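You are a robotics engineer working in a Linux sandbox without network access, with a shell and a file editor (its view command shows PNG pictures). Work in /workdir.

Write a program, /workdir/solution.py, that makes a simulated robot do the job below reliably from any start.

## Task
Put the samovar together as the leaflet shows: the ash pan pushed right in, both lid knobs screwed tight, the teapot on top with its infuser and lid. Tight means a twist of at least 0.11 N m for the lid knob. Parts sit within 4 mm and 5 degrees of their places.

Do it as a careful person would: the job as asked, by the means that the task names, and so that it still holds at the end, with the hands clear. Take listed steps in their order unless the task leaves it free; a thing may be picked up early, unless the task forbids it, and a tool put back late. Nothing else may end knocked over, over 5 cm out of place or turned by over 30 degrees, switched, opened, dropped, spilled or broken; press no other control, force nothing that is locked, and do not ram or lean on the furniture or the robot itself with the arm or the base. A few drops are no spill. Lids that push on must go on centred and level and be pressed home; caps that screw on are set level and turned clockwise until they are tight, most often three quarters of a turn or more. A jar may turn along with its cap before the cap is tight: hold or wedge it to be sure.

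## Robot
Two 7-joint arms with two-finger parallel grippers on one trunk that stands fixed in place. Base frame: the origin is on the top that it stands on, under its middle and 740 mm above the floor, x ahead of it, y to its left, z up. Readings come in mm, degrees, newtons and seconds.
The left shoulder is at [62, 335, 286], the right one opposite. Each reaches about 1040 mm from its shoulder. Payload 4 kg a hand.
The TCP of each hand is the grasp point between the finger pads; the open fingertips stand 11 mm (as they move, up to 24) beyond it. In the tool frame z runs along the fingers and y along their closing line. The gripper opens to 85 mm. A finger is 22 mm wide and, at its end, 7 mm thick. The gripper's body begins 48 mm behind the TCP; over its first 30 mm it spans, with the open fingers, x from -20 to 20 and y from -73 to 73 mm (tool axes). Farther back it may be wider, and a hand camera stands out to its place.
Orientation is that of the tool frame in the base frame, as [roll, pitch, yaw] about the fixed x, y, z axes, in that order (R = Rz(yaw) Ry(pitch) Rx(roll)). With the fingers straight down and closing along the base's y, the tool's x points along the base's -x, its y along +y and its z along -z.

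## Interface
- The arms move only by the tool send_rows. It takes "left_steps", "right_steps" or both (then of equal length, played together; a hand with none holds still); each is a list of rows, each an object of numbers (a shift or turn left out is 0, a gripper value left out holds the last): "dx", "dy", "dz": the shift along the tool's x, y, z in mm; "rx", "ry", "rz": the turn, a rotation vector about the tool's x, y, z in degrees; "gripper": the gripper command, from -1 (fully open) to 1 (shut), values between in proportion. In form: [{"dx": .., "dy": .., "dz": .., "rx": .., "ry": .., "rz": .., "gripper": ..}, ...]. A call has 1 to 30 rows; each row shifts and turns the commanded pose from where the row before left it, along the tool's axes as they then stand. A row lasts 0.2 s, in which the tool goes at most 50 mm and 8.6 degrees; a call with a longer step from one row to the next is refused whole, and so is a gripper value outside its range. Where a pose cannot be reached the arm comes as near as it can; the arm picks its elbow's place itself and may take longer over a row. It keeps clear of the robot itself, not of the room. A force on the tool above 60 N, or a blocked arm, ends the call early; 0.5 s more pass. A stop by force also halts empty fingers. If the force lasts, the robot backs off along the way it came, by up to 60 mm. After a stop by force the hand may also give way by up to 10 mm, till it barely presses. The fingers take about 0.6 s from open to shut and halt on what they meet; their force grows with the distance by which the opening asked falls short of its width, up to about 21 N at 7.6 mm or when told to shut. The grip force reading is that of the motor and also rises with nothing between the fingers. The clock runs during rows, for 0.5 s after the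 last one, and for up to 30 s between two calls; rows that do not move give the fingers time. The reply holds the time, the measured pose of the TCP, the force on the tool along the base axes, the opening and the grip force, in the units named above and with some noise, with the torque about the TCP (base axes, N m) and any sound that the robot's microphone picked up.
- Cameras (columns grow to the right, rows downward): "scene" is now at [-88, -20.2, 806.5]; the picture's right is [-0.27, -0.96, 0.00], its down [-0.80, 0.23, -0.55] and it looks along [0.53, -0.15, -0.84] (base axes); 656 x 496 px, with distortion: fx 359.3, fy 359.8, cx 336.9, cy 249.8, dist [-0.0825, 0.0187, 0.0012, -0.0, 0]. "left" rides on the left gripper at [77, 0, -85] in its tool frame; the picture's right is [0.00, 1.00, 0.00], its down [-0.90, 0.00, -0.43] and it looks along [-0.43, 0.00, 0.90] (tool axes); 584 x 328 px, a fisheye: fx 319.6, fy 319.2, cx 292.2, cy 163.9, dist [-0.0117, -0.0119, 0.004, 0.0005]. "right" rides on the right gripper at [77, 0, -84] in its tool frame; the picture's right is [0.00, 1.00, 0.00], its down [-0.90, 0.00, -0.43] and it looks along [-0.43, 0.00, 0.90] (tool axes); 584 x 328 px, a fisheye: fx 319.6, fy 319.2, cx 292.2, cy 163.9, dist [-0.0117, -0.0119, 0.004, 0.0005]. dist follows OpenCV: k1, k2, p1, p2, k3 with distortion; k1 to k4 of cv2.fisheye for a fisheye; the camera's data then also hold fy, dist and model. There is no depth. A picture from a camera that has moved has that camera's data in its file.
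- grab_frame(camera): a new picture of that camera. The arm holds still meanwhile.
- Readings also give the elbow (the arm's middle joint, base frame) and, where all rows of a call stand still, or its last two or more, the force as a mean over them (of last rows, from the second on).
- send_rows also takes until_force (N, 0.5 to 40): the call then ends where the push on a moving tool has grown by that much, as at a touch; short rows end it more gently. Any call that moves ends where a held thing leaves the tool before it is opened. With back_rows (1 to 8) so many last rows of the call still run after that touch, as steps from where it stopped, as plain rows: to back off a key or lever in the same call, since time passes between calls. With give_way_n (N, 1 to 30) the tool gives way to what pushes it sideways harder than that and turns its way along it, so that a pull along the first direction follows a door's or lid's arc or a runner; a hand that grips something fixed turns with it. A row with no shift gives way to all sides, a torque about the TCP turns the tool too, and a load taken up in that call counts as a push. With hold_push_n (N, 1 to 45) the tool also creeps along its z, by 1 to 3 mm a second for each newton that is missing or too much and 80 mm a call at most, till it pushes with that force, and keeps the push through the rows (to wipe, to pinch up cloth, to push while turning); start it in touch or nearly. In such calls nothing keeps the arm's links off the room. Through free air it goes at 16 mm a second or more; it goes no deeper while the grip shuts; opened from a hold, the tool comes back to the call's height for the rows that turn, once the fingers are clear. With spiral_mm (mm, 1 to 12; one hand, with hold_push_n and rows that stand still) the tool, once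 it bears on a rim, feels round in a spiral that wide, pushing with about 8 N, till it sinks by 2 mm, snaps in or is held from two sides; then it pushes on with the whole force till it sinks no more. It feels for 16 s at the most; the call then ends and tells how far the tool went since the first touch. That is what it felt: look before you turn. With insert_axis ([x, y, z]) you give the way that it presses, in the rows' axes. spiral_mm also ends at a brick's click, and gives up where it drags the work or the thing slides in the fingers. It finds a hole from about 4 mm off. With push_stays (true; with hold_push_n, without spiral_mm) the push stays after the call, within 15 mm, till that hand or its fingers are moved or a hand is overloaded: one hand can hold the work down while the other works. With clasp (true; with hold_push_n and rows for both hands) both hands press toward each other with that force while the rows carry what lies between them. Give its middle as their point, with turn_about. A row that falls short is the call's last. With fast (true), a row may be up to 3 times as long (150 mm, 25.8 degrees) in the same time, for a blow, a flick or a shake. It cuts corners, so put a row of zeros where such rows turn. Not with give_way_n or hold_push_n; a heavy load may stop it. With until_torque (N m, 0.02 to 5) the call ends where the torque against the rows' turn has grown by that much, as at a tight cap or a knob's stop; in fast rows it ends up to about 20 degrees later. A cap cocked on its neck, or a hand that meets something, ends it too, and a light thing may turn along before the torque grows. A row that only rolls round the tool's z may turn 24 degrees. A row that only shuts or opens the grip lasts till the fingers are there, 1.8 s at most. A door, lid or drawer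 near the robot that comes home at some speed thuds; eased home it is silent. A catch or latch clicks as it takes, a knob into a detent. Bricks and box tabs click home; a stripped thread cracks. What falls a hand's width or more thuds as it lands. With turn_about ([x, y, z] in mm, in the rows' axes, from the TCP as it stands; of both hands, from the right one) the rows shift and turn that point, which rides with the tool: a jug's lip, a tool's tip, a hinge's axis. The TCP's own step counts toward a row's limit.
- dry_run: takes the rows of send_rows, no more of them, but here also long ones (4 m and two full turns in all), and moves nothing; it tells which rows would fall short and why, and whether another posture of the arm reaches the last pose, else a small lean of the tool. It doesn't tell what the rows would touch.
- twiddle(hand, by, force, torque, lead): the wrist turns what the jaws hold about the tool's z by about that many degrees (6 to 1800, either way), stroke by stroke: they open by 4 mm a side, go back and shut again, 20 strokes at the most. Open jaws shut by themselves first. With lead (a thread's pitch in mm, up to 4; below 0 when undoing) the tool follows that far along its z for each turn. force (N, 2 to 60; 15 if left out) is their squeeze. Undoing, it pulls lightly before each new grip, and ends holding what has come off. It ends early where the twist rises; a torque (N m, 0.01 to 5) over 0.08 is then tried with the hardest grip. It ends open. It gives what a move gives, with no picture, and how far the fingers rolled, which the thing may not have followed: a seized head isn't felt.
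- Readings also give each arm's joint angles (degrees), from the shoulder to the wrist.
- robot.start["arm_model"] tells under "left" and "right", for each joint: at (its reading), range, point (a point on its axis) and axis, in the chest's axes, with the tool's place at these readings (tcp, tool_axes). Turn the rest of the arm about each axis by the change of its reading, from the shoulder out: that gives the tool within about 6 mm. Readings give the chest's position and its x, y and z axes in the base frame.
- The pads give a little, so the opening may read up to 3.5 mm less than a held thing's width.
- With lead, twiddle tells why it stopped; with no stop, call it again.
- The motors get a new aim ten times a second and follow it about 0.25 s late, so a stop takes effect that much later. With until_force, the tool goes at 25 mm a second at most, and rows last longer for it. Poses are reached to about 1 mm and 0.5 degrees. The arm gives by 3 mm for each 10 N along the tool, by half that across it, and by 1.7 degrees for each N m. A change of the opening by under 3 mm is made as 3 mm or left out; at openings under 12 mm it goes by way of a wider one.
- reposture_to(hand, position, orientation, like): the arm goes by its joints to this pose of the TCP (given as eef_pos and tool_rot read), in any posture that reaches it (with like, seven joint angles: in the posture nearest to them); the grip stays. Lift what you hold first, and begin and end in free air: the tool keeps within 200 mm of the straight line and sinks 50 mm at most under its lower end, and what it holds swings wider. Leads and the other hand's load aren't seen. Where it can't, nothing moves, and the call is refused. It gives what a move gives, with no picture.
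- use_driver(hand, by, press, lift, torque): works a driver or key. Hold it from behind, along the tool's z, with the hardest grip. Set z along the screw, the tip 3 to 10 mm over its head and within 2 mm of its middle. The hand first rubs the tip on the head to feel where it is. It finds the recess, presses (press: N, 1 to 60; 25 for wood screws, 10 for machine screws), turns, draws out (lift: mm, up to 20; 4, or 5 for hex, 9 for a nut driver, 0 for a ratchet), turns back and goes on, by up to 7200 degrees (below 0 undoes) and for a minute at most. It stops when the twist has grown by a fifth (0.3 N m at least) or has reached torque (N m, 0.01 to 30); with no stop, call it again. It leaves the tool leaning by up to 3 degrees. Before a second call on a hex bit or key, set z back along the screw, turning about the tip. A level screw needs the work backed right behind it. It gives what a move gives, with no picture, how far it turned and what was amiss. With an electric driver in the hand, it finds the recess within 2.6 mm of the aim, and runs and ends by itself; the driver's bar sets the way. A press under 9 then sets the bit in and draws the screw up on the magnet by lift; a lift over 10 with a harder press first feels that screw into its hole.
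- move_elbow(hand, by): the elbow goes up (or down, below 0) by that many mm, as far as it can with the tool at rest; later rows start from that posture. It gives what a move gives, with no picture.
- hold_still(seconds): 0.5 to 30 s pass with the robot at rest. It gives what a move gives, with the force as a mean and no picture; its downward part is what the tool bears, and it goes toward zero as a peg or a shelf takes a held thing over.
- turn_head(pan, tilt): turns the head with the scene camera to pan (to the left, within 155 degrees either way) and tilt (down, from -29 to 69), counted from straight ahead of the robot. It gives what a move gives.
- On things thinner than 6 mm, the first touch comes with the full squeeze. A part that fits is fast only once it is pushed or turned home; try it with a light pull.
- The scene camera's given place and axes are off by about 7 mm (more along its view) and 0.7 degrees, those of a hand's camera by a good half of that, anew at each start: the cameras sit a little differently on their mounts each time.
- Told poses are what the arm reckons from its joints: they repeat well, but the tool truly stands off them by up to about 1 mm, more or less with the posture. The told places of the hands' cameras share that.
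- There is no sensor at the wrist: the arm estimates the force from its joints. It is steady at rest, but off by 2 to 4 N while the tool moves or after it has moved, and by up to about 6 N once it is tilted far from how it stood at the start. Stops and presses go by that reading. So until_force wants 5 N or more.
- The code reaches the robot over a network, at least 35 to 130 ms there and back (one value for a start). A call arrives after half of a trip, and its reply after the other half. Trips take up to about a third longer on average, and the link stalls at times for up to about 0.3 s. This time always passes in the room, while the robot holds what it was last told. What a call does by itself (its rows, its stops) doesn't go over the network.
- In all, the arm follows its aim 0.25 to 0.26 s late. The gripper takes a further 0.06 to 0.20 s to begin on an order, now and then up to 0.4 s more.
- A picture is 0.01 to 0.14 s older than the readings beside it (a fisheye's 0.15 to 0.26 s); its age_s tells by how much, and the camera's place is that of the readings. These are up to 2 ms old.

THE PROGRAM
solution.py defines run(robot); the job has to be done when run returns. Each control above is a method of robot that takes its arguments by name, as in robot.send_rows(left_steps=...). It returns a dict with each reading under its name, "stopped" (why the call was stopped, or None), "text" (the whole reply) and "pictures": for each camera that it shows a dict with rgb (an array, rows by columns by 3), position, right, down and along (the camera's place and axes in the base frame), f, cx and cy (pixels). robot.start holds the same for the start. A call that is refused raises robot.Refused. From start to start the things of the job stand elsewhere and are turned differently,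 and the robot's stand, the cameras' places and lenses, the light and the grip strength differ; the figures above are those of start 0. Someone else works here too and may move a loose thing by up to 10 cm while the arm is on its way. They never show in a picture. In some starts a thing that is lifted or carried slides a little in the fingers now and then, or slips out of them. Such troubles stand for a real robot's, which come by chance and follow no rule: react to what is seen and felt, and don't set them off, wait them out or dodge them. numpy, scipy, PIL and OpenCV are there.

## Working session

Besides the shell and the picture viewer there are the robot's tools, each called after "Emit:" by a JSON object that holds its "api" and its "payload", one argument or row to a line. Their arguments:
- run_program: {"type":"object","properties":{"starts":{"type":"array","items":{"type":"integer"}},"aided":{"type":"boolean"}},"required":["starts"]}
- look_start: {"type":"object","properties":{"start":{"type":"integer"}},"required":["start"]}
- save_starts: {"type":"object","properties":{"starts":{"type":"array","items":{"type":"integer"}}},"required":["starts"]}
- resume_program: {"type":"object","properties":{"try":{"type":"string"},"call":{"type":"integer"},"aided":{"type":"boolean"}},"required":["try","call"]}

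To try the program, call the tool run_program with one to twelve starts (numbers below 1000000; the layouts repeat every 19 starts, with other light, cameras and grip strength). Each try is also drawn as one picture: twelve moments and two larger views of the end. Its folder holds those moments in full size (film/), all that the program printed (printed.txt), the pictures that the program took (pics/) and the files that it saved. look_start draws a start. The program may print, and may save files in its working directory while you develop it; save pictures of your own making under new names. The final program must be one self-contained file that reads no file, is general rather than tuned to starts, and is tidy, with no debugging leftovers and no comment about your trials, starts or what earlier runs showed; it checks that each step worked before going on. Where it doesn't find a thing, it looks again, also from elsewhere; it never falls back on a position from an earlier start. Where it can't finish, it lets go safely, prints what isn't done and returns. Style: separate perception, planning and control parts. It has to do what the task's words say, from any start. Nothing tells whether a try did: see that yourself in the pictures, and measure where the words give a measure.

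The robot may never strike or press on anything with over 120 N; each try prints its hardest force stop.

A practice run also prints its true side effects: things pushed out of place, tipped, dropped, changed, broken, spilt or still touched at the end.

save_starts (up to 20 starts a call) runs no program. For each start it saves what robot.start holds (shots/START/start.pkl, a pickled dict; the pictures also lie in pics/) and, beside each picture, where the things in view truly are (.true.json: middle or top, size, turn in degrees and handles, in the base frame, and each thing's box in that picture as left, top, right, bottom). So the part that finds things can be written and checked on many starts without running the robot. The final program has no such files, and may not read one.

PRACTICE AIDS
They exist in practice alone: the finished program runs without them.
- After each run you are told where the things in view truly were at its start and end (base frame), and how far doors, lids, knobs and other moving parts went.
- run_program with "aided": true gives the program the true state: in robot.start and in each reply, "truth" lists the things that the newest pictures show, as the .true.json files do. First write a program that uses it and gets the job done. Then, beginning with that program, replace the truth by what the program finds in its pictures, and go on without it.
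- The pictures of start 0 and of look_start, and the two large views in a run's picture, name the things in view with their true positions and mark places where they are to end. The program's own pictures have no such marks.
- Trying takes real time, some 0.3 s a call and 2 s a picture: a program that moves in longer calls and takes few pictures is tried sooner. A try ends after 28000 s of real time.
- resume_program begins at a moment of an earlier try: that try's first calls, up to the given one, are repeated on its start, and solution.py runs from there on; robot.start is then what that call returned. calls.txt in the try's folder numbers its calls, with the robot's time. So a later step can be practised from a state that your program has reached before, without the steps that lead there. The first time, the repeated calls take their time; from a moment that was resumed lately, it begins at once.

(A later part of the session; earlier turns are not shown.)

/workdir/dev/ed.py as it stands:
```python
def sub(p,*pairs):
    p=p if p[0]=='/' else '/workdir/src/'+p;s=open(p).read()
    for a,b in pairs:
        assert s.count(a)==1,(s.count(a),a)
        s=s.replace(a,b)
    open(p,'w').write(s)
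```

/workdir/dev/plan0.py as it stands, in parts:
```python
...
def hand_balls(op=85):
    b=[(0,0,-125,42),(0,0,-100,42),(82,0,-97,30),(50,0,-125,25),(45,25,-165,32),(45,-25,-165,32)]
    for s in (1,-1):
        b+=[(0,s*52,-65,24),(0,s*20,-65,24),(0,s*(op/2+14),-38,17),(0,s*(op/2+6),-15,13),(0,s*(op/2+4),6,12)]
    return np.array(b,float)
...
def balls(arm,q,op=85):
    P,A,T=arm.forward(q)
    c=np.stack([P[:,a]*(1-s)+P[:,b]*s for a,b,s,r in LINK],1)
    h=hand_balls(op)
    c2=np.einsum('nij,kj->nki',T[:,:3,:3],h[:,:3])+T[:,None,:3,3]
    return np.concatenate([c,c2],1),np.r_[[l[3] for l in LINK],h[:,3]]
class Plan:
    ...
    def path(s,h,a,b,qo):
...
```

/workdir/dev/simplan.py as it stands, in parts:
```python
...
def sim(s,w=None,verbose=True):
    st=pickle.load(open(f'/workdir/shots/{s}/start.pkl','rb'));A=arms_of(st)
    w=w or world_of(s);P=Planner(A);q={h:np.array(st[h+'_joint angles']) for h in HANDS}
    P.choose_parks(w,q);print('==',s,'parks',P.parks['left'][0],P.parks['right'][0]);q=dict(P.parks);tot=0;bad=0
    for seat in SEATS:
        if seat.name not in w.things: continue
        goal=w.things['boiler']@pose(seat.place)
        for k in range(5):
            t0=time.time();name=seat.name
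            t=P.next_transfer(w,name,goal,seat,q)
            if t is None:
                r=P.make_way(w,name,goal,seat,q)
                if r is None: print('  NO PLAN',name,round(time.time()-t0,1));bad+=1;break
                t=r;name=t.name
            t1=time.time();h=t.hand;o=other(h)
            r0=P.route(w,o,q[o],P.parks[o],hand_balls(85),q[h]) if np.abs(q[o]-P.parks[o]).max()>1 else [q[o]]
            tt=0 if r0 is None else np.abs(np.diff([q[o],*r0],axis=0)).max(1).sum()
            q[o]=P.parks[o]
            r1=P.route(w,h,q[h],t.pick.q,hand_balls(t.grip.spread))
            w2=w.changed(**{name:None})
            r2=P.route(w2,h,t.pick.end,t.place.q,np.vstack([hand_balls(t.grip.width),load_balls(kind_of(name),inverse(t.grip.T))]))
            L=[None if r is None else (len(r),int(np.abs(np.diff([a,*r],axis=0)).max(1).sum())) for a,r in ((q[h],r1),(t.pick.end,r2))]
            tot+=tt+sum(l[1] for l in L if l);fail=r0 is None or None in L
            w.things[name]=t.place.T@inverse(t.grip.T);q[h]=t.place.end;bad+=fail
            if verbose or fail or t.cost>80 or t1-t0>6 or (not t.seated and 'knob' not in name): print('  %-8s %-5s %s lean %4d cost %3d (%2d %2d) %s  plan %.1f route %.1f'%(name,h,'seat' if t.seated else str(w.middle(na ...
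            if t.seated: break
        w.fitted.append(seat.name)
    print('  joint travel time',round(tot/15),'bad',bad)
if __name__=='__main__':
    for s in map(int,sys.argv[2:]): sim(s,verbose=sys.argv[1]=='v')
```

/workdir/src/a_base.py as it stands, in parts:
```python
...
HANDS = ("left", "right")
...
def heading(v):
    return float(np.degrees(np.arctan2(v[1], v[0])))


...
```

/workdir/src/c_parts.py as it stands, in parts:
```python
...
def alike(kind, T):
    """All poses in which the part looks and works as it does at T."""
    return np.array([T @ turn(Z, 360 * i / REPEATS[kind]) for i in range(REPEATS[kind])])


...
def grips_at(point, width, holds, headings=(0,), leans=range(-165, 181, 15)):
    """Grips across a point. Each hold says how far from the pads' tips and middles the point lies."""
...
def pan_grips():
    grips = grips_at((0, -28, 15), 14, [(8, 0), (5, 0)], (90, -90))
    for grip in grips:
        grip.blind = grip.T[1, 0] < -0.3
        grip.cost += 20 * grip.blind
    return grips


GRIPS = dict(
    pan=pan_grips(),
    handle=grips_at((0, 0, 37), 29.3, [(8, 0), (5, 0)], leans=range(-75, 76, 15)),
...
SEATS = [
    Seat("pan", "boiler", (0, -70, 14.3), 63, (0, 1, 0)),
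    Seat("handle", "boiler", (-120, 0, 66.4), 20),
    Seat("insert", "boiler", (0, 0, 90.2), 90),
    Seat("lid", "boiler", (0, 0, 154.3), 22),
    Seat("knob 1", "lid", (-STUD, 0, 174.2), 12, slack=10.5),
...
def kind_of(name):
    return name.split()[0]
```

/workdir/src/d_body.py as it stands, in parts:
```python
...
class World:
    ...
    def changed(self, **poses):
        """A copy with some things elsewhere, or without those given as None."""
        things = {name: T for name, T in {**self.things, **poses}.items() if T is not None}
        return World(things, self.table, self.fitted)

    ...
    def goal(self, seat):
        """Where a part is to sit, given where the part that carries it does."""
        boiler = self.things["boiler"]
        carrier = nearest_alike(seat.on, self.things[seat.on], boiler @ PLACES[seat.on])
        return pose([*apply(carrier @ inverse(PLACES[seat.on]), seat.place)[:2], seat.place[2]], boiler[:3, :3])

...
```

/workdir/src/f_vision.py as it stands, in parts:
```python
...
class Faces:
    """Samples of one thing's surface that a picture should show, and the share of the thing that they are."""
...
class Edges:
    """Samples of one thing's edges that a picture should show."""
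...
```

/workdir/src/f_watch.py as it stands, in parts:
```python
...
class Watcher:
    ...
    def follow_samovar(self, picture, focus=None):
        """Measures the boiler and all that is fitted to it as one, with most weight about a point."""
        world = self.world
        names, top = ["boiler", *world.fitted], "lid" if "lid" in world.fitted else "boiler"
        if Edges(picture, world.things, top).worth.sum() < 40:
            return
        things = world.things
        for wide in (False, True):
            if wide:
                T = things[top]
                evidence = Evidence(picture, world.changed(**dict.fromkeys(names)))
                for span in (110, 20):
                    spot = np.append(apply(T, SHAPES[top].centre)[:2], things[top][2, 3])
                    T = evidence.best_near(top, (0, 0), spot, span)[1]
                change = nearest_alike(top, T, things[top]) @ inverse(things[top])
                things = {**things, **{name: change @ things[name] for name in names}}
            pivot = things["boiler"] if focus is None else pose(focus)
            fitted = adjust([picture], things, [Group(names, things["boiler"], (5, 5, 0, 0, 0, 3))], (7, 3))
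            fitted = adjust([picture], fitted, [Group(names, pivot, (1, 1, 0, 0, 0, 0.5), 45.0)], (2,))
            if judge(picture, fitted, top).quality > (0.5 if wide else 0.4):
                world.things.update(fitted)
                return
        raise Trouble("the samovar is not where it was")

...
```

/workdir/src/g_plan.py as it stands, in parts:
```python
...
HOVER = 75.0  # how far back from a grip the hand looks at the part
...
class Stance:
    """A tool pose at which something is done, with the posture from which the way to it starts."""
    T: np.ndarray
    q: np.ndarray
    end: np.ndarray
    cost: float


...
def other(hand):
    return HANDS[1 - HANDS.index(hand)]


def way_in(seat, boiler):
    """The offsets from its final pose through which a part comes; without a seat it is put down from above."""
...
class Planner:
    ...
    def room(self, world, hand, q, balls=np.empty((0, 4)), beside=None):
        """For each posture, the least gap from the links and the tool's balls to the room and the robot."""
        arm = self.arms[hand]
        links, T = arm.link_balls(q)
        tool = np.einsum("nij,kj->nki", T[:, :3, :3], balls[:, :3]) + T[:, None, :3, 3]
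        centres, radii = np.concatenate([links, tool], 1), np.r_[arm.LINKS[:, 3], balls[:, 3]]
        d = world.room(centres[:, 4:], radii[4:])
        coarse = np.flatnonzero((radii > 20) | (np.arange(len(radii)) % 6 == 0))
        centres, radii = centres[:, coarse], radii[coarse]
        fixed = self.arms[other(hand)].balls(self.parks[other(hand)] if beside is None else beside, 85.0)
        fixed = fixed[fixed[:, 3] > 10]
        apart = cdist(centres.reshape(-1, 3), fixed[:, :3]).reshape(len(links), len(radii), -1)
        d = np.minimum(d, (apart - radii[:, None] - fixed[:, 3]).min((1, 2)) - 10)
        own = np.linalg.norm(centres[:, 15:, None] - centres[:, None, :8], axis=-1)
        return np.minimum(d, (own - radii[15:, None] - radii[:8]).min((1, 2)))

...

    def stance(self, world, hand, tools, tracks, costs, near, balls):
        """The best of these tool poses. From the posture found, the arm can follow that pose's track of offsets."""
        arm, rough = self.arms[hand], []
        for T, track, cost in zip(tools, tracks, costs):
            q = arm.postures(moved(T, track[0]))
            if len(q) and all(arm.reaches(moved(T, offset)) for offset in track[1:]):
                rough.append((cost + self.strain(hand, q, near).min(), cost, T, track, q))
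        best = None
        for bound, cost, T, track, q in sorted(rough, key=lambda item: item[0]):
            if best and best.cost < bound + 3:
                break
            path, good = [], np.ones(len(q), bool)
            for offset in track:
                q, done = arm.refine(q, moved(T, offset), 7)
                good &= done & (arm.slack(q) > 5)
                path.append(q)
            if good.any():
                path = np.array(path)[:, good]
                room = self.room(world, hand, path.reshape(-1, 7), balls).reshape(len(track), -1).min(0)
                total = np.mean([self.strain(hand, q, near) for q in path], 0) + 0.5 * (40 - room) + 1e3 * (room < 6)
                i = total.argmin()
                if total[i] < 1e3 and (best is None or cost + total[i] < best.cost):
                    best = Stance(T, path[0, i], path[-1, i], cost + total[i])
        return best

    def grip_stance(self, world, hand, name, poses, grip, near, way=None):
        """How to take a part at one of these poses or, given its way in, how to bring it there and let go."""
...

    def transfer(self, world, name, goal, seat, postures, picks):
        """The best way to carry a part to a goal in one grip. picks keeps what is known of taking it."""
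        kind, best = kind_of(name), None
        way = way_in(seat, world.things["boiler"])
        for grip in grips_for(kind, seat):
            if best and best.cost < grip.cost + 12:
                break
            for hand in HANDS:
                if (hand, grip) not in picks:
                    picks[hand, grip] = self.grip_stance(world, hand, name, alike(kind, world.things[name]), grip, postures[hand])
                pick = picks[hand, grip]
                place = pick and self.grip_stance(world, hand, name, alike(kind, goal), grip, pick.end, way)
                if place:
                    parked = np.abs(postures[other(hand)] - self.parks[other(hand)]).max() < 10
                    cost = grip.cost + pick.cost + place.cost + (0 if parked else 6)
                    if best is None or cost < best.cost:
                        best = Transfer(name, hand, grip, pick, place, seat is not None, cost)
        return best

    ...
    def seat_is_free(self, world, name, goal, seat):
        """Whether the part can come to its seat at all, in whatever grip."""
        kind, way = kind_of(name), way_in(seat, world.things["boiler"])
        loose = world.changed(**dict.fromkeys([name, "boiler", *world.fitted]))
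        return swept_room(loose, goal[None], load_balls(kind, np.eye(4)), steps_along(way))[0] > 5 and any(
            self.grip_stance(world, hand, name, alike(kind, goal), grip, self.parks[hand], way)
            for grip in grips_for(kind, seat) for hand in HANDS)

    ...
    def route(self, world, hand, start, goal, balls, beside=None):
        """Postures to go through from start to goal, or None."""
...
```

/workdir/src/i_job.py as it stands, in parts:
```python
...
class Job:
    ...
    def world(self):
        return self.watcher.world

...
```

```bash
cd /workdir && cut -c1-220 runs/016_start2/printed.txt | head -70
```

```text
[1 t334 c0] [ 42.57   7.12   0.32 109.15  -0.04  63.73 105.77] 8.022635433040515 [40.]
[6 t345 c1]     send left at [307.  104.1 179.4] err [ 0.4 -0.2 -0.3] F [-1.2  0.2  0.2] op 59.9   
[7 t346 c1] 46.1 [ 1.8 -3.8  1.3]
[8 t347 c1] [307.6 103.5 180. ] [ 0.  -2.1  4.8]
[9 t348 c1] [307.6 103.5 180. ] [ 0.1 -2.2  8.4]
[10 t349 c1] [307.6 103.5 180. ] [-0.8 -1.2 12.8]
[11 t350 c1]     send left at [307.5 103.5 179.9] err [ 0.9 -0.8  6.2] F [-1.4 -0.7 15. ] op 46.1  the arm fell short 
[11 t350 c1] [307.5 103.5 179.9] [-1.4 -0.7 15. ]
[12 t350 c1] [307.4 103.5 178.8] [-0.9 -0.4 15. ]
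[13 t351 c1] [307.4 103.6 177. ] [ 0.  -0.7 15.5]
[14 t352 c1] [307.3 103.4 174.5] [ 0.6 -0.3 13.9]
[15 t353 c1] [307.3 103.5 173.9] [ 0.7 -0.4 14.3]
[0. 0. 0.] F [ 2.81 -0.22 -0.3 ] R [0. 0. 0.] [ 0.47 -0.76 14.2 ] None None [271.0, 82.0, 90.0] 32.0 0 [  41.46 -126.14  -60.  ] 32.0 0
[0.15 2.5  0.  ] F [ 3.23 -0.49 -0.1 ] R [0. 0. 0.] [ 0.52 -0.68 14.1 ] None None
[0.17 5.55 0.4 ] F [ 2.41  0.27 -1.  ] R [0. 0. 0.] [ 0.47 -0.76 14.1 ] None None [271.0, 82.0, 90.0] 32.0 0 [  41.56 -120.31  -60.  ] 32.0 0
[0.11 7.72 0.  ] F [ 2.33 -0.04 -0.6 ] R [0. 0. 0.] [ 0.47 -0.76 14.1 ] None None
[0.73 9.09 0.1 ] F [ 3.29 -2.29 -2.5 ] R [0. 0. 0.] [ 0.55 -0.82 14.1 ] None None [271.0, 82.0, 90.0] 32.0 0 [  42.3  -117.23  -60.  ] 32.0 0
[0.87 9.13 0.1 ] F [ 2.34 -6.06 -0.8 ] R [0. 0. 0.] [ 0.64 -0.87 14.  ] None None
[1.06 9.24 0.3 ] F [ 2.4  -9.75 -0.5 ] R [0. 0. 0.] [ 0.6  -0.73 14.  ] None None [271.0, 82.0, 90.0] 32.0 0 [  42.3  -117.23  -60.  ] 32.0 0
[1.32 9.67 0.5 ] F [  2.04 -12.59  -0.3 ] R [-0.08  0.05  0.  ] [ 0.47 -0.76 14.  ] None None
[ 1.45 12.89  1.  ] F [  1.9  -12.62  -0.2 ] R [-0.15  2.22 -1.9 ] [-0.24  2.63 11.1 ] None None [270.0, 84.0, 90.0] 32.0 0 [  43.36 -115.54  -60.  ] 32.0 1
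[ 1.81 13.84  1.1 ] F [  2.02 -14.7   -0.2 ] R [-0.15  2.22 -1.9 ] [-0.07  2.52 11.  ] None None
[ 1.61 16.92  1.  ] F [  1.77 -14.9    0.7 ] R [-0.15  2.22 -1.9 ] [-0.28  2.77 12.1 ] None None [270.0, 84.0, 90.0] 32.0 0 [  43.26 -111.93  -60.  ] 32.0 1
[ 1.48 19.36  1.2 ] F [  1.14 -14.98  -0.1 ] R [-0.15  2.22 -1.9 ] [-0.07  2.52 10.8 ] None None
[ 1.24 21.98  1.  ] F [  1.95 -14.43   0.4 ] R [-0.15  2.22 -1.9 ] [ 0.01  2.47 10.9 ] None None [270.0, 84.0, 90.0] 32.0 0 [  42.83 -106.95  -60.  ] 32.0 1
[ 1.34 24.04  1.2 ] F [  1.92 -15.23   0.2 ] R [-0.15  2.22 -2.  ] [-0.19  2.71 11.8 ] None None
[ 1.36 27.09  1.1 ] F [  1.33 -13.92   0.4 ] R [-0.15  2.22 -2.  ] [-0.19  2.71 12.  ] None None [270.0, 84.0, 90.0] 32.0 0 [  42.94 -101.12  -60.  ] 32.0 1
[ 1.4  28.84  1.2 ] F [  1.47 -14.25   0.5 ] R [-0.15  2.22 -2.  ] [-0.04  2.38 11.2 ] None None
[ 1.48 31.62  1.2 ] F [  2.05 -13.9    0.3 ] R [-0.09  2.88 -2.6 ] [0.29 3.48 9.5 ] None None [270.0, 84.0, 90.0] 32.0 0 [ 43.36 -96.67 -60.  ] 32.0 1
[ 1.58 34.04  1.2 ] F [  2.31 -13.47   0.3 ] R [-0.09  2.88 -2.6 ] [ 0.37  3.42 10.4 ] None None
[ 1.47 36.7   1.3 ] F [  2.55 -12.91   0.  ] R [-0.09  2.88 -2.7 ] [0.29 3.48 9.9 ] None None [270.0, 84.0, 90.0] 32.0 0 [ 42.94 -91.69 -60.  ] 32.0 1
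[ 1.52 39.61  1.3 ] F [  2.1  -13.81   0.6 ] R [-0.09  2.88 -2.7 ] [0.26 3.25 9.8 ] None None
[ 1.41 41.69  1.3 ] F [  2.1  -13.81   0.1 ] R [-0.09  2.88 -2.7 ] [ 0.17  3.67 10.6 ] None None [270.0, 84.0, 90.0] 32.0 0 [ 42.51 -86.7  -60.  ] 32.0 1
[ 1.42 45.1   1.2 ] F [  0.93 -13.79   0.5 ] R [-0.17  2.94 -2.7 ] [0.26 3.25 9.1 ] None None
[ 1.37 47.49  1.3 ] F [  0.99 -13.71   0.7 ] R [-0.17  2.94 -2.7 ] [0.33 2.98 9.1 ] None None [270.0, 84.0, 90.0] 32.0 0 [ 42.62 -80.87 -60.  ] 32.0 1
[ 1.33 49.87  1.1 ] F [  1.1  -12.95   0.4 ] R [-0.12  3.02 -2.8 ] [ 0.23  3.39 10.3 ] None None
[ 1.63 52.05  1.1 ] F [  1.72 -13.1    0.4 ] R [-0.12  3.02 -2.8 ] [ 0.22  3.75 10.3 ] None None [270.0, 84.0, 90.0] 32.0 0 [ 43.04 -76.42 -60.  ] 32.0 1
[ 1.39 55.26  1.  ] F [  2.   -12.45   0.8 ] R [-0.12  3.02 -2.8 ] [0.2  3.53 9.4 ] None None
[ 1.22 57.25  0.9 ] F [  2.23 -12.48   1.1 ] R [-0.12  3.02 -2.8 ] [0.34 3.56 9.2 ] None None [270.0, 84.0, 90.0] 32.0 0 [ 42.62 -71.44 -60.  ] 32.0 1
[ 1.35 59.53  1.1 ] F [  1.92 -12.4    1.4 ] R [-0.12  3.02 -2.8 ] [0.2  3.53 9.3 ] None None
[ 1.41 63.03  0.9 ] F [  1.9  -12.62   1.7 ] R [-0.12  3.02 -2.9 ] [ 0.25  3.61 10.2 ] None None [270.0, 84.0, 90.0] 32.0 0 [ 42.72 -65.61 -60.  ] 32.0 1
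[ 1.23 65.38  0.9 ] F [  2.08 -13.09   1.9 ] R [-0.12  3.02 -2.9 ] [0.49 3.23 9.1 ] None None
[ 1.47 67.83  1.  ] F [  1.74 -12.88   1.5 ] R [-0.12  3.02 -2.9 ] [0.38 3.06 8.4 ] None None [270.0, 84.0, 90.0] 32.0 0 [ 42.3  -60.63 -60.  ] 32.0 1
[ 1.53 69.44  0.8 ] F [  2.  -13.4   0.7] R [ 0.11  3.94 -3.3 ] [-1.39  5.7  11.6 ] None None
[ 1.68 71.    0.6 ] F [  1.51 -16.27   1.1 ] R [-0.27  5.24 -3.7 ] [-0.12  7.74 10.6 ] None None [268.0, 86.0, 90.0] 32.0 0 [ 43.68 -60.31 -60.  ] 32.0 1
[ 1.87 72.06  0.7 ] F [  1.27 -17.78   0.6 ] R [-0.32  6.09 -4.  ] [-0.05  8.41  8.4 ] None None
[ 2.16 73.65  0.4 ] F [  1.3  -21.33   1.2 ] R [-0.07  7.24 -4.3 ] [ 1.08 10.41 11.4 ] None None [267.0, 88.0, 90.0] 32.0 0 [ 43.68 -60.31 -60.  ] 32.0 0
[ 2.3  75.21  0.  ] F [  0.93 -22.28   1.3 ] R [-0.4   8.03 -4.6 ] [ 0.87 12.9  12.2 ] None None
[ 2.21 76.56  0.  ] F [  0.66 -22.34   0.  ] R [-0.44  8.17 -4.7 ] [ 0.89 13.12 10.4 ] None None [267.0, 89.0, 90.0] 33.0 0 [ 43.68 -60.31 -60.  ] 33.0 0
[ 2.11 80.75  0.2 ] F [  2.43 -19.32  -0.3 ] R [-0.41  8.4  -4.8 ] [ 0.5  14.19 12.3 ] None None
[ 2.   81.89  0.2 ] F [  1.18 -22.08   0.4 ] R [-0.5   8.45 -4.8 ] [ 0.47 14.33 12.8 ] None None [267.0, 89.0, 90.0] 33.0 0 [ 42.83 -59.78 -60.  ] 33.0 0
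[ 2.18 85.19  0.3 ] F [  2.01 -20.95   0.6 ] R [-0.48  8.67 -4.9 ] [ 0.34 13.94 10.5 ] None None
[ 2.15 86.86  0.1 ] F [  1.28 -22.85   0.8 ] R [-0.46  8.89 -5.  ] [ 0.23 14.71 10.8 ] None None [267.0, 89.0, 90.0] 33.0 0 [ 42.83 -59.78 -60.  ] 33.0 0
[ 2.12 86.99  0.1 ] F [  1.79 -19.4   -0.1 ] R [-0.46  8.89 -5.1 ] [-0.13 14.7  10.5 ] None None [267.0, 89.0, 90.0] 33.0 0 [ 42.83 -59.78 -60.  ] 33.0 0
[ 2.18 87.08  0.1 ] F [  4.11 -14.36  -1.1 ] R [-0.46  8.89 -5.1 ] [ 0.52 14.42 10.9 ] None None [267.0, 89.0, 90.0] 33.0 0 [ 42.83 -59.78 -60.  ] 33.0 0
[ 2.12 86.99  0.  ] F [ 5.29 -9.08 -2.5 ] R [-0.39  8.62 -5.  ] [-0.02 13.93 12.2 ] None None [267.0, 89.0, 90.0] 33.0 0 [ 42.83 -59.78 -60.  ] 33.0 0
[ 1.91 86.66  0.  ] F [ 6.04 -6.37 -2.8 ] R [-0.47  8.31 -5.1 ] [ 0.45 13.75 11.3 ] None None [267.0, 89.0, 90.0] 32.0 0 [ 42.83 -59.78 -60.  ] 32.0 0
Not done: pan, handle, insert, lid, knob 1, knob 2, ring, teapot, infuser, potlid
[111 t353 c1] END real 272 s
```

```bash
cd /workdir
cat > /tmp/e.py <<'EOF'
from ed import sub
sub('c_parts.py',
('''    grips = grips_at((0, -28, 15), 14, [(8, 0), (5, 0)], (90, -90))
    for grip in grips:
        grip.blind = grip.T[1, 0] < -0.3
        grip.cost += 20 * grip.blind
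    return grips
''','''    """Next to the pan's front plate, the fingers can't slip far when they push."""
    near, far = (grips_at((0, y, 15), 14, [(8, 0), (5, 0)], (90, -90)) for y in (-19, -29))
    for grip in near + far:
        grip.blind = grip.T[1, 0] < -0.3
        grip.cost += 10 * grip.blind + 30 * (grip in far)
    return near + far
'''),
('''GRIPS = dict(
''','''CHIMNEY = grips_at((0, 0, 172), 44.6, [(10, 0)], (0, 180, 45, 135, 225, 315), (0, 20, -20))[::2]
GRIPS = dict(
'''),
('(0, -70, 14.3), 63','(0, -70, 15.7), 63'))
sub('f_watch.py',('if Edges(picture, world.things, top).worth.sum() < 40:','if Faces(picture, world.things, top).share < 0.1:'))
sub('g_plan.py',
('''    """A tool pose at which something is done, with the posture from which the way to it starts."""
    T: np.ndarray
    q: np.ndarray
    end: np.ndarray
    cost: float
''','''    """A tool pose at which something is done, with the postures on the way there and away again."""
    T: np.ndarray
    path: np.ndarray
    cost: float
    brace: "Stance" = None  # of the other hand, if that has to hold the boiler meanwhile

    @property
    def q(self):
        return self.path[0]
'''),
('''        fixed = self.arms[other(hand)].balls(self.parks[other(hand)] if beside is None else beside, 85.0)
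''','''        beside = np.atleast_2d(self.parks[other(hand)] if beside is None else beside)
        fixed = np.vstack([self.arms[other(hand)].balls(each, 85.0) for each in beside])
'''),
('def stance(self, world, hand, tools, tracks, costs, near, balls):','def stance(self, world, hand, tools, tracks, costs, near, balls, beside=None):'),
('path.reshape(-1, 7), balls).reshape','path.reshape(-1, 7), balls, beside).reshape'),
('Stance(T, path[0, i], path[-1, i], cost + total[i])','Stance(T, path[:, i], cost + total[i])'),
('''                place = pick and self.grip_stance(world, hand, name, alike(kind, goal), grip, pick.end, way)
''','''                place = pick and self.placing(world, hand, name, goal, seat, grip, pick.path[-1])
'''),
('''        kind, best = kind_of(name), None
        way = way_in(seat, world.things["boiler"])
''','''        kind, best = kind_of(name), None
'''),
('''            self.grip_stance(world, hand, name, alike(kind, goal), grip, self.parks[hand], way)
            for grip in grips_for(kind, seat) for hand in HANDS)''','''            self.placing(world, hand, name, goal, seat, grip, self.parks[hand]) for grip in grips_for(kind, seat) for hand in HANDS)'''),
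('''    def transfer(self, world,''','''    def placing(self, world, hand, name, goal, seat, grip, near):
        """How to bring a part to its goal. The pan goes in so stiffly that the other hand has to hold the boiler."""
        boiler, helper = world.things["boiler"], other(hand)
        stance = self.grip_stance(world, hand, name, alike(kind_of(name), goal), grip, near, way_in(seat, boiler))
        if stance and seat and name == "pan":
            tools = [boiler @ each.T for each in CHIMNEY]
            costs = [each.cost + 10 * abs(each.T[0, 1]) for each in CHIMNEY]
            stance.brace = self.stance(world.changed(boiler=None, pan=None), helper, tools, [[HOVER * Z, 0 * Z]] * len(tools),
                                       costs, self.parks[helper], hand_balls(CHIMNEY[0].spread), stance.path)
            if not stance.brace:
                return None
            stance.cost += stance.brace.cost / 2
        return stance

    def transfer(self, world,'''))
sub('/workdir/dev/simplan.py',('t.pick.end,t.place.q,np','t.pick.path[-1],t.place.q,np'),('(t.pick.end,r2)','(t.pick.path[-1],r2)'),('q[h]=t.place.end;','q[h]=t.place.path[-1];'),
("    for seat in SEATS:\n","    for seat in SEATS[:1] if sys.argv[1]=='p' else SEATS:\n"),("verbose=sys.argv[1]=='v'","verbose=sys.argv[1] in 'vp'"),
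("print('==',s,'parks',","print('==',s,'boiler',w.things['boiler'][:2,3].round(),'slot faces',round(heading(-w.things['boiler'][:3,1])),'leaflet',w.things['leaflet'][:2,3].round(),'parks',"),
("            if t.seated: break","            if t.place.brace: print('     brace',round(t.place.brace.cost),t.place.brace.q.round(),'y',round(t.grip.T[1,3]),'route',P.route(w.changed(pan=None),o,q[o],t.place.brace.q,hand_balls(60),t.place.q) is not None)\n            if t.seated: break"))
EOF
PYTHONPATH=dev python3 /tmp/e.py; cd dev; (timeout 560 python3 simplan.py p 0 1 2 3 4 5 6 7 8 9 > /tmp/a.txt 2>&1 &  timeout 560 python3 simplan.py p 10 11 12 13 14 15 16 17 18 > /tmp/b.txt 2>&1; wait); cat /tmp/a.txt /tmp/b.txt | cut -c1-200
```

```text
== 0 boiler [ 423. -201.] slot faces 87 leaflet [792. 179.] parks 10.0 -60.0
  insert   left  [275. 125.  51.] lean    0 cost  10 ( 4  6) [(1, 36), (1, 40)]  plan 8.7 route 0.0 [47. 34.  0. 83. -0. 64. 83.] [ 44.   9.   0. 123.  -0.  48.  92.] 
  pan      right [425.  75.  14.] lean    0 cost  19 ( 9  3) [(1, 194), (2, 54)]  plan 8.6 route 0.1 [ -1.  48.  -0.  70.   0.  61. 104.] [ 45.  44.  -0.  80.   0.  56. 105.] 
  pan      left  seat lean  -30 cost  72 (11 21) [(2, 100), (2, 102)]  plan 3.6 route 0.2 [ 33.  64.   0.  46.  -2. 100.  -3.] [ 28.  36.  -0. 108. -53.  34. -71.] 
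     brace 8 [ 20.  13.   0. 100.  -0.  66. -22.] y -27 route True
  joint travel time 52 bad 0
== 1 boiler [ 505. -157.] slot faces -180 leaflet [751. 266.] parks 0.0 -40.0
  pan      right [350. 150.  14.] lean    0 cost  13 ( 8  4) [(1, 182), (2, 75)]  plan 2.5 route 0.2 [-0. 41. -0. 85.  0. 53. 92.] [56. 45. -0. 78.  0. 57. 94.] 
  pan      left  seat lean  -30 cost  68 ( 5 17) [(1, 90), (2, 81)]  plan 1.6 route 0.1 [31. 50.  0. 77. -1. 83. -1.] [76. 42.  0. 94. 43. 45. 73.] 
     brace 6 [  21.   25.    0.   83.   -0.   72. -111.] y -28 route True
  joint travel time 41 bad 0
== 2 boiler [294. 125.] slot faces -57 leaflet [379. 507.] parks -30.0 -20.0
  insert   left  [300. -75.  51.] lean    0 cost   8 ( 6  2) [(1, 69), (1, 19)]  plan 3.3 route 0.0 [40. 35. -0. 80.  0. 65. 88.] [59. 29.  0. 93.  0. 59. 91.] 
  pan      left  [525.   0.  14.] lean    0 cost   6 ( 4  1) [(1, 55), (1, 10)]  plan 2.8 route 0.0 [ 27.  54.  -0.  58.   0.  68. 146.] [ 34.  49.  -0.  69.   0.  61. 146.] 
  pan      left  [525.  -0.  14.] lean    0 cost   5 ( 0  4) [(1, 0), (1, 120)]  plan 16.6 route 0.0 [ 34.  49.  -0.  69.   0.  62. 146.] [34. 43. -0. 82.  0. 55. 26.] 
  pan      right seat lean  -30 cost  73 (12 20) [(1, 76), (2, 110)]  plan 3.1 route 0.1 [56. 58.  0. 60. 27. 78. 54.] [ 24.  37.   0. 105. -40.  51. -52.] 
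     brace 7 [ 41.   4.   0. 112.  -0.  64. 106.] y -27 route True
  joint travel time 35 bad 0
== 3 boiler [353. 137.] slot faces -140 leaflet [293. 567.] parks -50.0 -20.0
  pan      left  [150. 125.  14.] lean   15 cost  38 (19 11) [(2, 68), (2, 73)]  plan 3.5 route 0.2 [  4.  62. -22.  46.  14.  88. 156.] [ 35.  31. -40. 123.  21.  49. 151.] 
  pan      left  seat lean  -30 cost  61 (11 16) [(1, 152), (2, 60)]  plan 1.3 route 0.1 [ 63.  39.   0. 104.  -2.  67.  -2.] [ 84.  34.   0. 113.  31.  55.  34.] 
     brace 8 [ 50.  36. -15.  66.   9.  79.  66.] y -27 route True
  joint travel time 24 bad 0
== 4 boiler [354. 232.] slot faces -44 leaflet [398. 598.] parks -50.0 -20.0
  pan      right seat lean  -15 cost  89 ( 8 29) [(1, 71), (2, 165)]  plan 1.7 route 0.1 [51. 56. -0. 55. 16. 68. 88.] [ 39.  52.  -0.  64. -16.  66. -76.] 
     brace 14 [ 19.   4.   1. 112.  -0.  64. 116.] y -33 route True
  joint travel time 16 bad 0
== 5 boiler [381. -25.] slot faces -163 leaflet [601. 294.] parks 0.0 -20.0
  insert   right [200. 125.  51.] lean    0 cost  20 (16  4) [(1, 68), (1, 37)]  plan 1.9 route 0.0 [ 48.   3.   0. 128.  -0.  48. -82.] [ 73.  29.   0.  92.   0.  59. -88.] 
  pan      left  seat lean  -30 cost  71 (12 18) [(1, 73), (3, 100)]  plan 1.2 route 0.4 [73. 70. -0. 33. 26. 92. 60.] [ 89.  38.   0. 104.  37.  53.  48.] 
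     brace 6 [  43.   21.    0.   90.   -0.   69. -116.] y -27 route True
  joint travel time 25 bad 0
== 6 boiler [201. 124.] slot faces -77 leaflet [374. 519.] parks -50.0 -20.0
  pan      left  [450.  75.  14.] lean    0 cost  15 ( 7  7) [(1, 74), (1, 190)]  plan 35.5 route 0.1 [ 25.  33.  -0. 102.   0.  45.  64.] [  36.   37.   -0.   96.    0.   47. -126.] 
  pan      left  seat lean   45 cost  74 (11 34) [(1, 55), (2, 51)]  plan 4.7 route 0.1 [  62.   72.   21.   41.    8.  104. -139.] [  83.   64.   34.   62.  -14.  104. -155.] 
     brace 40 [ 59.  24.   0.  89. -22.  68. -83.] y -32 route True
  joint travel time 25 bad 0
== 7 boiler [366.  82.] slot faces 134 leaflet [373. 596.] parks -40.0 -20.0
  ring     right [150. 125.  16.] lean    0 cost  14 (12  1) [(2, 112), (1, 15)]  plan 5.3 route 0.1 [73. 42. -0. 84.  0. 54. 91.] [ 79.  35.  -0. 100.   0.  45.  86.] 
  insert   right [450. 300.  51.] lean   15 cost  19 ( 8  4) [(1, 162), (1, 58)]  plan 4.5 route 0.1 [ 83.  39.  15.  75.   6.  62. -76.] [ 60.  56.  -0.  42.   4.  68. -16.] 
  pan      left  [575. 100.  14.] lean    0 cost  20 (13  1) [(1, 242), (1, 12)]  plan 3.9 route 0.1 [  25.   53.   12.   60.  -11.   68. -152.] [  26.   48.   -0.   71.    0.   60. -146.] 
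  pan      right seat lean  -15 cost 115 (10 47) [(1, 172), (2, 159)]  plan 39.8 route 0.3 [ 27.  60.  -0.  49. -16.  73. -83.] [78. 51.  0. 65. 13. 72. 51.] 
     brace 50 [-33.  39. -92. 109.  32.  58.  24.] y -33 route True
  joint travel time 85 bad 0
== 8 boiler [356. 110.] slot faces -49 leaflet [341. 510.] parks -50.0 -20.0
  pan      right [475. -25.  14.] lean    0 cost  21 (19  2) [(1, 92), (1, 22)]  plan 5.8 route 0.0 [42. 46. -0. 75.  0. 59.  3.] [35. 37. -0. 95.  0. 48. 25.] 
  pan      right seat lean  -30 cost  82 (29 18) [(2, 127), (2, 77)]  plan 3.1 route 0.1 [ 34.  30.  20. 130. -95.  29. -49.] [ 21.  46.   0.  84. -31.  65. -52.] 
     brace 8 [ 37.  11.   0. 103.  -0.  66. 103.] y -27 route True
  joint travel time 21 bad 0
== 9 boiler [320.   4.] slot faces -159 leaflet [382. 481.] parks -30.0 -20.0
  pan      right [525.  75.  14.] lean    0 cost   9 ( 7  1) [(1, 121), (1, 41)]  plan 5.1 route 0.0 [ 40.  48.  -0.  70.   0.  61. -32.] [ 44.  51.  -0.  66.   0.  63. -74.] 
  pan      left  seat lean  -15 cost 103 (14 31) [(1, 64), (2, 90)]  plan 40.5 route 0.2 [ -6.  39. -50. 114.  58.  36. 129.] [ 87.  31.   0. 109.  20.  46.  58.] 
     brace 13 [52. 18.  0. 94. -0. 68. 59.] y -33 route True
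  joint travel time 32 bad 0
== 10 boiler [412. 201.] slot faces -35 leaflet [366. 616.] parks -50.0 -20.0
  handle   right [150. 125.  23.] lean    0 cost  12 ( 7  5) [(1, 112), (2, 69)]  plan 2.8 route 0.1 [ 42.  54.  -0.  54.   0.  72. -23.] [ 79.  33.  -0.  99.   0.  49. -19.] 
  pan      left  [525.  50.  14.] lean    0 cost  14 ( 6  1) [(1, 68), (1, 20)]  plan 2.7 route 0.1 [  19.   52.   -0.   61.    0.   66. -132.] [  32.   46.   -0.   76.    0.   58. -152.] 
  pan      right seat lean  -30 cost  69 (13 15) [(1, 152), (1, 41)]  plan 1.4 route 0.1 [ 17.  54.   0.  68. -32.  68. -62.] [ 29.  71.   0.  28. -27.  94. -63.] 
     brace 7 [ 20.  12.   0. 102.  -0.  66. -75.] y -27 route True
  joint travel time 44 bad 0
== 11 boiler [389.  66.] slot faces 49 leaflet [274. 537.] parks -30.0 -20.0
  pan      left  seat lean  -30 cost  61 (11 16) [(1, 62), (2, 70)]  plan 1.1 route 0.1 [32. 60.  0. 54. 14. 92. 27.] [  2.  46.   0.  84. -24.  71. -38.] 
     brace 6 [50. 30.  0. 75. -0. 75. 89.] y -27 route True
  joint travel time 9 bad 0
== 12 boiler [392. 146.] slot faces -137 leaflet [360. 496.] parks -50.0 -20.0
  handle   left  [ 225. -100.   23.] lean    0 cost  12 (10  1) [(2, 122), (1, 17)]  plan 10.3 route 0.1 [ 61.  22.   0. 117.  -0.  41. 126.] [ 69.  32.  -0.  99.   0.  48. 111.] 
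  pan      left  [475. -25.  14.] lean    0 cost  16 (11  4) [(1, 52), (1, 70)]  plan 6.9 route 0.0 [ 16.  53. -25.  65.  21.  66. 154.] [37. 43. -0. 83.  0. 54. 83.] 
  pan      left  seat lean   60 cost 163 (30 46) [(2, 68), (3, 298)]  plan 39.2 route 1.0 [  2.  68.   0.  68. -50.  86. 142.] [  98.   55.   12.   97.   33.   76. -152.] 
     brace 9 [ 49.  41. -14.  57.   9.  83.  73.] y -45 route True
  joint travel time 42 bad 0
== 13 boiler [521. 129.] slot faces -86 leaflet [ 324. -190.] parks -40.0 0.0
  NO PLAN pan 1.0
  joint travel time 0 bad 1
== 14 boiler [332. 226.] slot faces -42 leaflet [223. 586.] parks -60.0 -20.0
  pan      left  [475. 100.  14.] lean    0 cost  11 (10  1) [(1, 177), (1, 22)]  plan 12.3 route 0.1 [17. 34. -0. 99.  0. 46. 87.] [ 26.  35.  -0. 100.   0.  45.  64.] 
  pan      left  [475. 100.  14.] lean    0 cost   7 ( 0  7) [(1, 0), (1, 186)]  plan 34.3 route 0.1 [ 26.  34.  -0. 100.   0.  46.  64.] [  32.   37.   -0.   94.    0.   48. -122.] 
  pan      right seat lean   45 cost  60 (13 12) [(1, 79), (2, 58)]  plan 2.2 route 0.1 [ 15.  45.   0. 110. -79.  44. 144.] [ 27.  61.   0.  61. -42.  81. 126.] 
     brace 10 [ 21.   1.   1. 115.  -0.  64. -69.] y -32 route True
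  joint travel time 41 bad 0
== 15 boiler [271. 207.] slot faces -130 leaflet [378. 578.] parks -50.0 -20.0
  NO PLAN pan 1.6
  joint travel time 0 bad 1
== 16 boiler [239. 198.] slot faces 51 leaflet [251. 638.] parks -50.0 -20.0
  pan      left  seat lean  -30 cost  71 (16 21) [(1, 130), (2, 74)]  plan 1.6 route 0.1 [ 46.  39.   0. 105.  33.  56.  40.] [-17.  33.   0. 114. -19.  60. -20.] 
     brace 11 [  71.   36.   -0.   64.    0.   80. -110.] y -27 route True
  joint travel time 14 bad 0
== 17 boiler [376. 281.] slot faces -24 leaflet [351. 615.] parks -50.0 -20.0
  NO PLAN pan 4.6
  joint travel time 0 bad 1
== 18 boiler [298. 149.] slot faces -77 leaflet [293. 543.] parks -50.0 -20.0
  handle   right [450.  -0.  23.] lean    0 cost   9 ( 7  1) [(1, 75), (1, 18)]  plan 12.1 route 0.0 [ 46.  28.   0. 107.  -0.  45.  14.] [40. 38. -0. 89.  0. 54. 20.] 
  pan      left  [500. 150.  14.] lean    0 cost  14 ( 7  1) [(1, 70), (1, 16)]  plan 7.4 route 0.1 [ 21.  45.  -0.  77.   0.  58. 134.] [ 19.  38.  -0.  94.   0.  49. 131.] 
  pan      left  seat lean   45 cost  87 (26 38) [(1, 64), (2, 298)]  plan 4.3 route 0.4 [ -0.  77. -10.  29. -15. 112. 144.] [  69.   64.   22.   56.   -2.  103. -154.] 
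     brace 29 [ 29.  41. -44.  71.   7.  75.  81.] y -30 route True
  joint travel time 41 bad 0
```

```bash
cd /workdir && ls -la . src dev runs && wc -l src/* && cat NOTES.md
```

```text
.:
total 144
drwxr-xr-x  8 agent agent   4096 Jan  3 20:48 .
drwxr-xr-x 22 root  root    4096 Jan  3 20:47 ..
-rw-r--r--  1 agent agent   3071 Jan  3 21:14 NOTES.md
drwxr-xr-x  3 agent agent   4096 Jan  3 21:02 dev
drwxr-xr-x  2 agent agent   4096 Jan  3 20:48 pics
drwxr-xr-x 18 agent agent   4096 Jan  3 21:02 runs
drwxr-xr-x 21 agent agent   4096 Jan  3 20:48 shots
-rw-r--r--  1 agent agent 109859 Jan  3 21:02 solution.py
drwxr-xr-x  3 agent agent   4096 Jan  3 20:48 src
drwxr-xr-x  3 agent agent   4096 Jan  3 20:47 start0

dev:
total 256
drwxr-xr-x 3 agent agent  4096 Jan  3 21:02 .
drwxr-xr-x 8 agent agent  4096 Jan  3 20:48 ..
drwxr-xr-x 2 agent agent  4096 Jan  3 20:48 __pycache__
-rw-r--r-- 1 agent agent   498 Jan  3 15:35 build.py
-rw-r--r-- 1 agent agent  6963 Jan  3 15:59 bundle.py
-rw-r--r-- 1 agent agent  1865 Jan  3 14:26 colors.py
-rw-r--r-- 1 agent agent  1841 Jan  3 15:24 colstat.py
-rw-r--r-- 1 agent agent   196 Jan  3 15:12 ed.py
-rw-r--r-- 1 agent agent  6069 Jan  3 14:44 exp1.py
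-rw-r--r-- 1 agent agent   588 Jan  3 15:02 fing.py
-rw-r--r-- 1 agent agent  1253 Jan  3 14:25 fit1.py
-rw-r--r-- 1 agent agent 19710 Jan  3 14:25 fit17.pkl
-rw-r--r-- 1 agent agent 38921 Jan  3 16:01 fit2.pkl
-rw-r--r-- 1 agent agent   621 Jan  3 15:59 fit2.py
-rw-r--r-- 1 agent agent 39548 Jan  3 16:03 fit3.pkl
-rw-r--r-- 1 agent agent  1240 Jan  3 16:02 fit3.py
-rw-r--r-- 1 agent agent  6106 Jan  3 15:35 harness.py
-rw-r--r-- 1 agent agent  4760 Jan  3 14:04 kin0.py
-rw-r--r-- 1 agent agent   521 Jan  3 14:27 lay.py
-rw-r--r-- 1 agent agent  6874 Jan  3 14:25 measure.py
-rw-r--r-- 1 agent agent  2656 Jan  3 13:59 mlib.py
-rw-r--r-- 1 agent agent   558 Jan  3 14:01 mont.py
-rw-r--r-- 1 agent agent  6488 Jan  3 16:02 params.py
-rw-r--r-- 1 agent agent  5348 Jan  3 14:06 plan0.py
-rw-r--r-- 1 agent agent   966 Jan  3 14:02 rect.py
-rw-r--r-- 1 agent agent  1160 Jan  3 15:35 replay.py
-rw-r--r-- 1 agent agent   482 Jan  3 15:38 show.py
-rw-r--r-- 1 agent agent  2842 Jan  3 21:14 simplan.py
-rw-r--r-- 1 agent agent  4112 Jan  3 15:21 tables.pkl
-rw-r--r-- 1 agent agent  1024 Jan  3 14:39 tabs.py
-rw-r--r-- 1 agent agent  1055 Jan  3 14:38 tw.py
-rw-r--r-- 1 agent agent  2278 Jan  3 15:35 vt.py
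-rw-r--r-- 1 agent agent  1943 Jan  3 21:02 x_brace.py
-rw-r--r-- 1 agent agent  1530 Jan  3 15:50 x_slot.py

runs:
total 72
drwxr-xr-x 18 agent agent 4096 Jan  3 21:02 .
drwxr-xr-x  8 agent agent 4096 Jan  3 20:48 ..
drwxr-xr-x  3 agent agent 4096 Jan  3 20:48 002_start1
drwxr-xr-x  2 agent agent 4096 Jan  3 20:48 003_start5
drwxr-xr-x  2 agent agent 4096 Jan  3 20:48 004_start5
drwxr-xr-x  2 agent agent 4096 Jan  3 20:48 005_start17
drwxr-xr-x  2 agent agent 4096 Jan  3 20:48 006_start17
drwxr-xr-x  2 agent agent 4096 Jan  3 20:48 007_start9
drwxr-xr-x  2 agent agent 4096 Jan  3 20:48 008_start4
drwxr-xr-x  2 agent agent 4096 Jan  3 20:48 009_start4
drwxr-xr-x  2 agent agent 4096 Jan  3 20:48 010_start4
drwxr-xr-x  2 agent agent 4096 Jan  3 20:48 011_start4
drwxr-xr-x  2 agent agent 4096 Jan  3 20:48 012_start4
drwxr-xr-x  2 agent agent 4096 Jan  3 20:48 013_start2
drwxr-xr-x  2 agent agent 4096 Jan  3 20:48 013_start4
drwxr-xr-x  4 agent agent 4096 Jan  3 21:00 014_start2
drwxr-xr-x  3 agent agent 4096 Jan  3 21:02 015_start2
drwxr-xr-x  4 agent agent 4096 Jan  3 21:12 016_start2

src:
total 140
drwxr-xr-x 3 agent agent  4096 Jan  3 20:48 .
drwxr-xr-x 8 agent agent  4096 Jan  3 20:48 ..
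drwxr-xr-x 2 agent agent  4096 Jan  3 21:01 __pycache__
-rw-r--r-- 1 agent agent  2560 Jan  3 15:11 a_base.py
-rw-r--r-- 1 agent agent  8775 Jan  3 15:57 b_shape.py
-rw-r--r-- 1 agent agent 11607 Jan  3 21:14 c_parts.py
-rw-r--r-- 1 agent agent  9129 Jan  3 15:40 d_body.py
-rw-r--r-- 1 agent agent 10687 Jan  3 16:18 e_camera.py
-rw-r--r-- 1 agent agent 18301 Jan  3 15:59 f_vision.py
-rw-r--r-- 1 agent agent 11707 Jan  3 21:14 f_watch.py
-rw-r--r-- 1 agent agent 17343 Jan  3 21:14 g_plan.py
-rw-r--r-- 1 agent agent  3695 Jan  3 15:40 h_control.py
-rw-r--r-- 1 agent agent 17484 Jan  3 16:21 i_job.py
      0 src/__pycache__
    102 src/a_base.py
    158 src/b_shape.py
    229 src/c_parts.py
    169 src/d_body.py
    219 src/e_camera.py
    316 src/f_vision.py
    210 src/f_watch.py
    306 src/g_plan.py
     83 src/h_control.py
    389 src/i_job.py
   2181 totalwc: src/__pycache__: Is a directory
```

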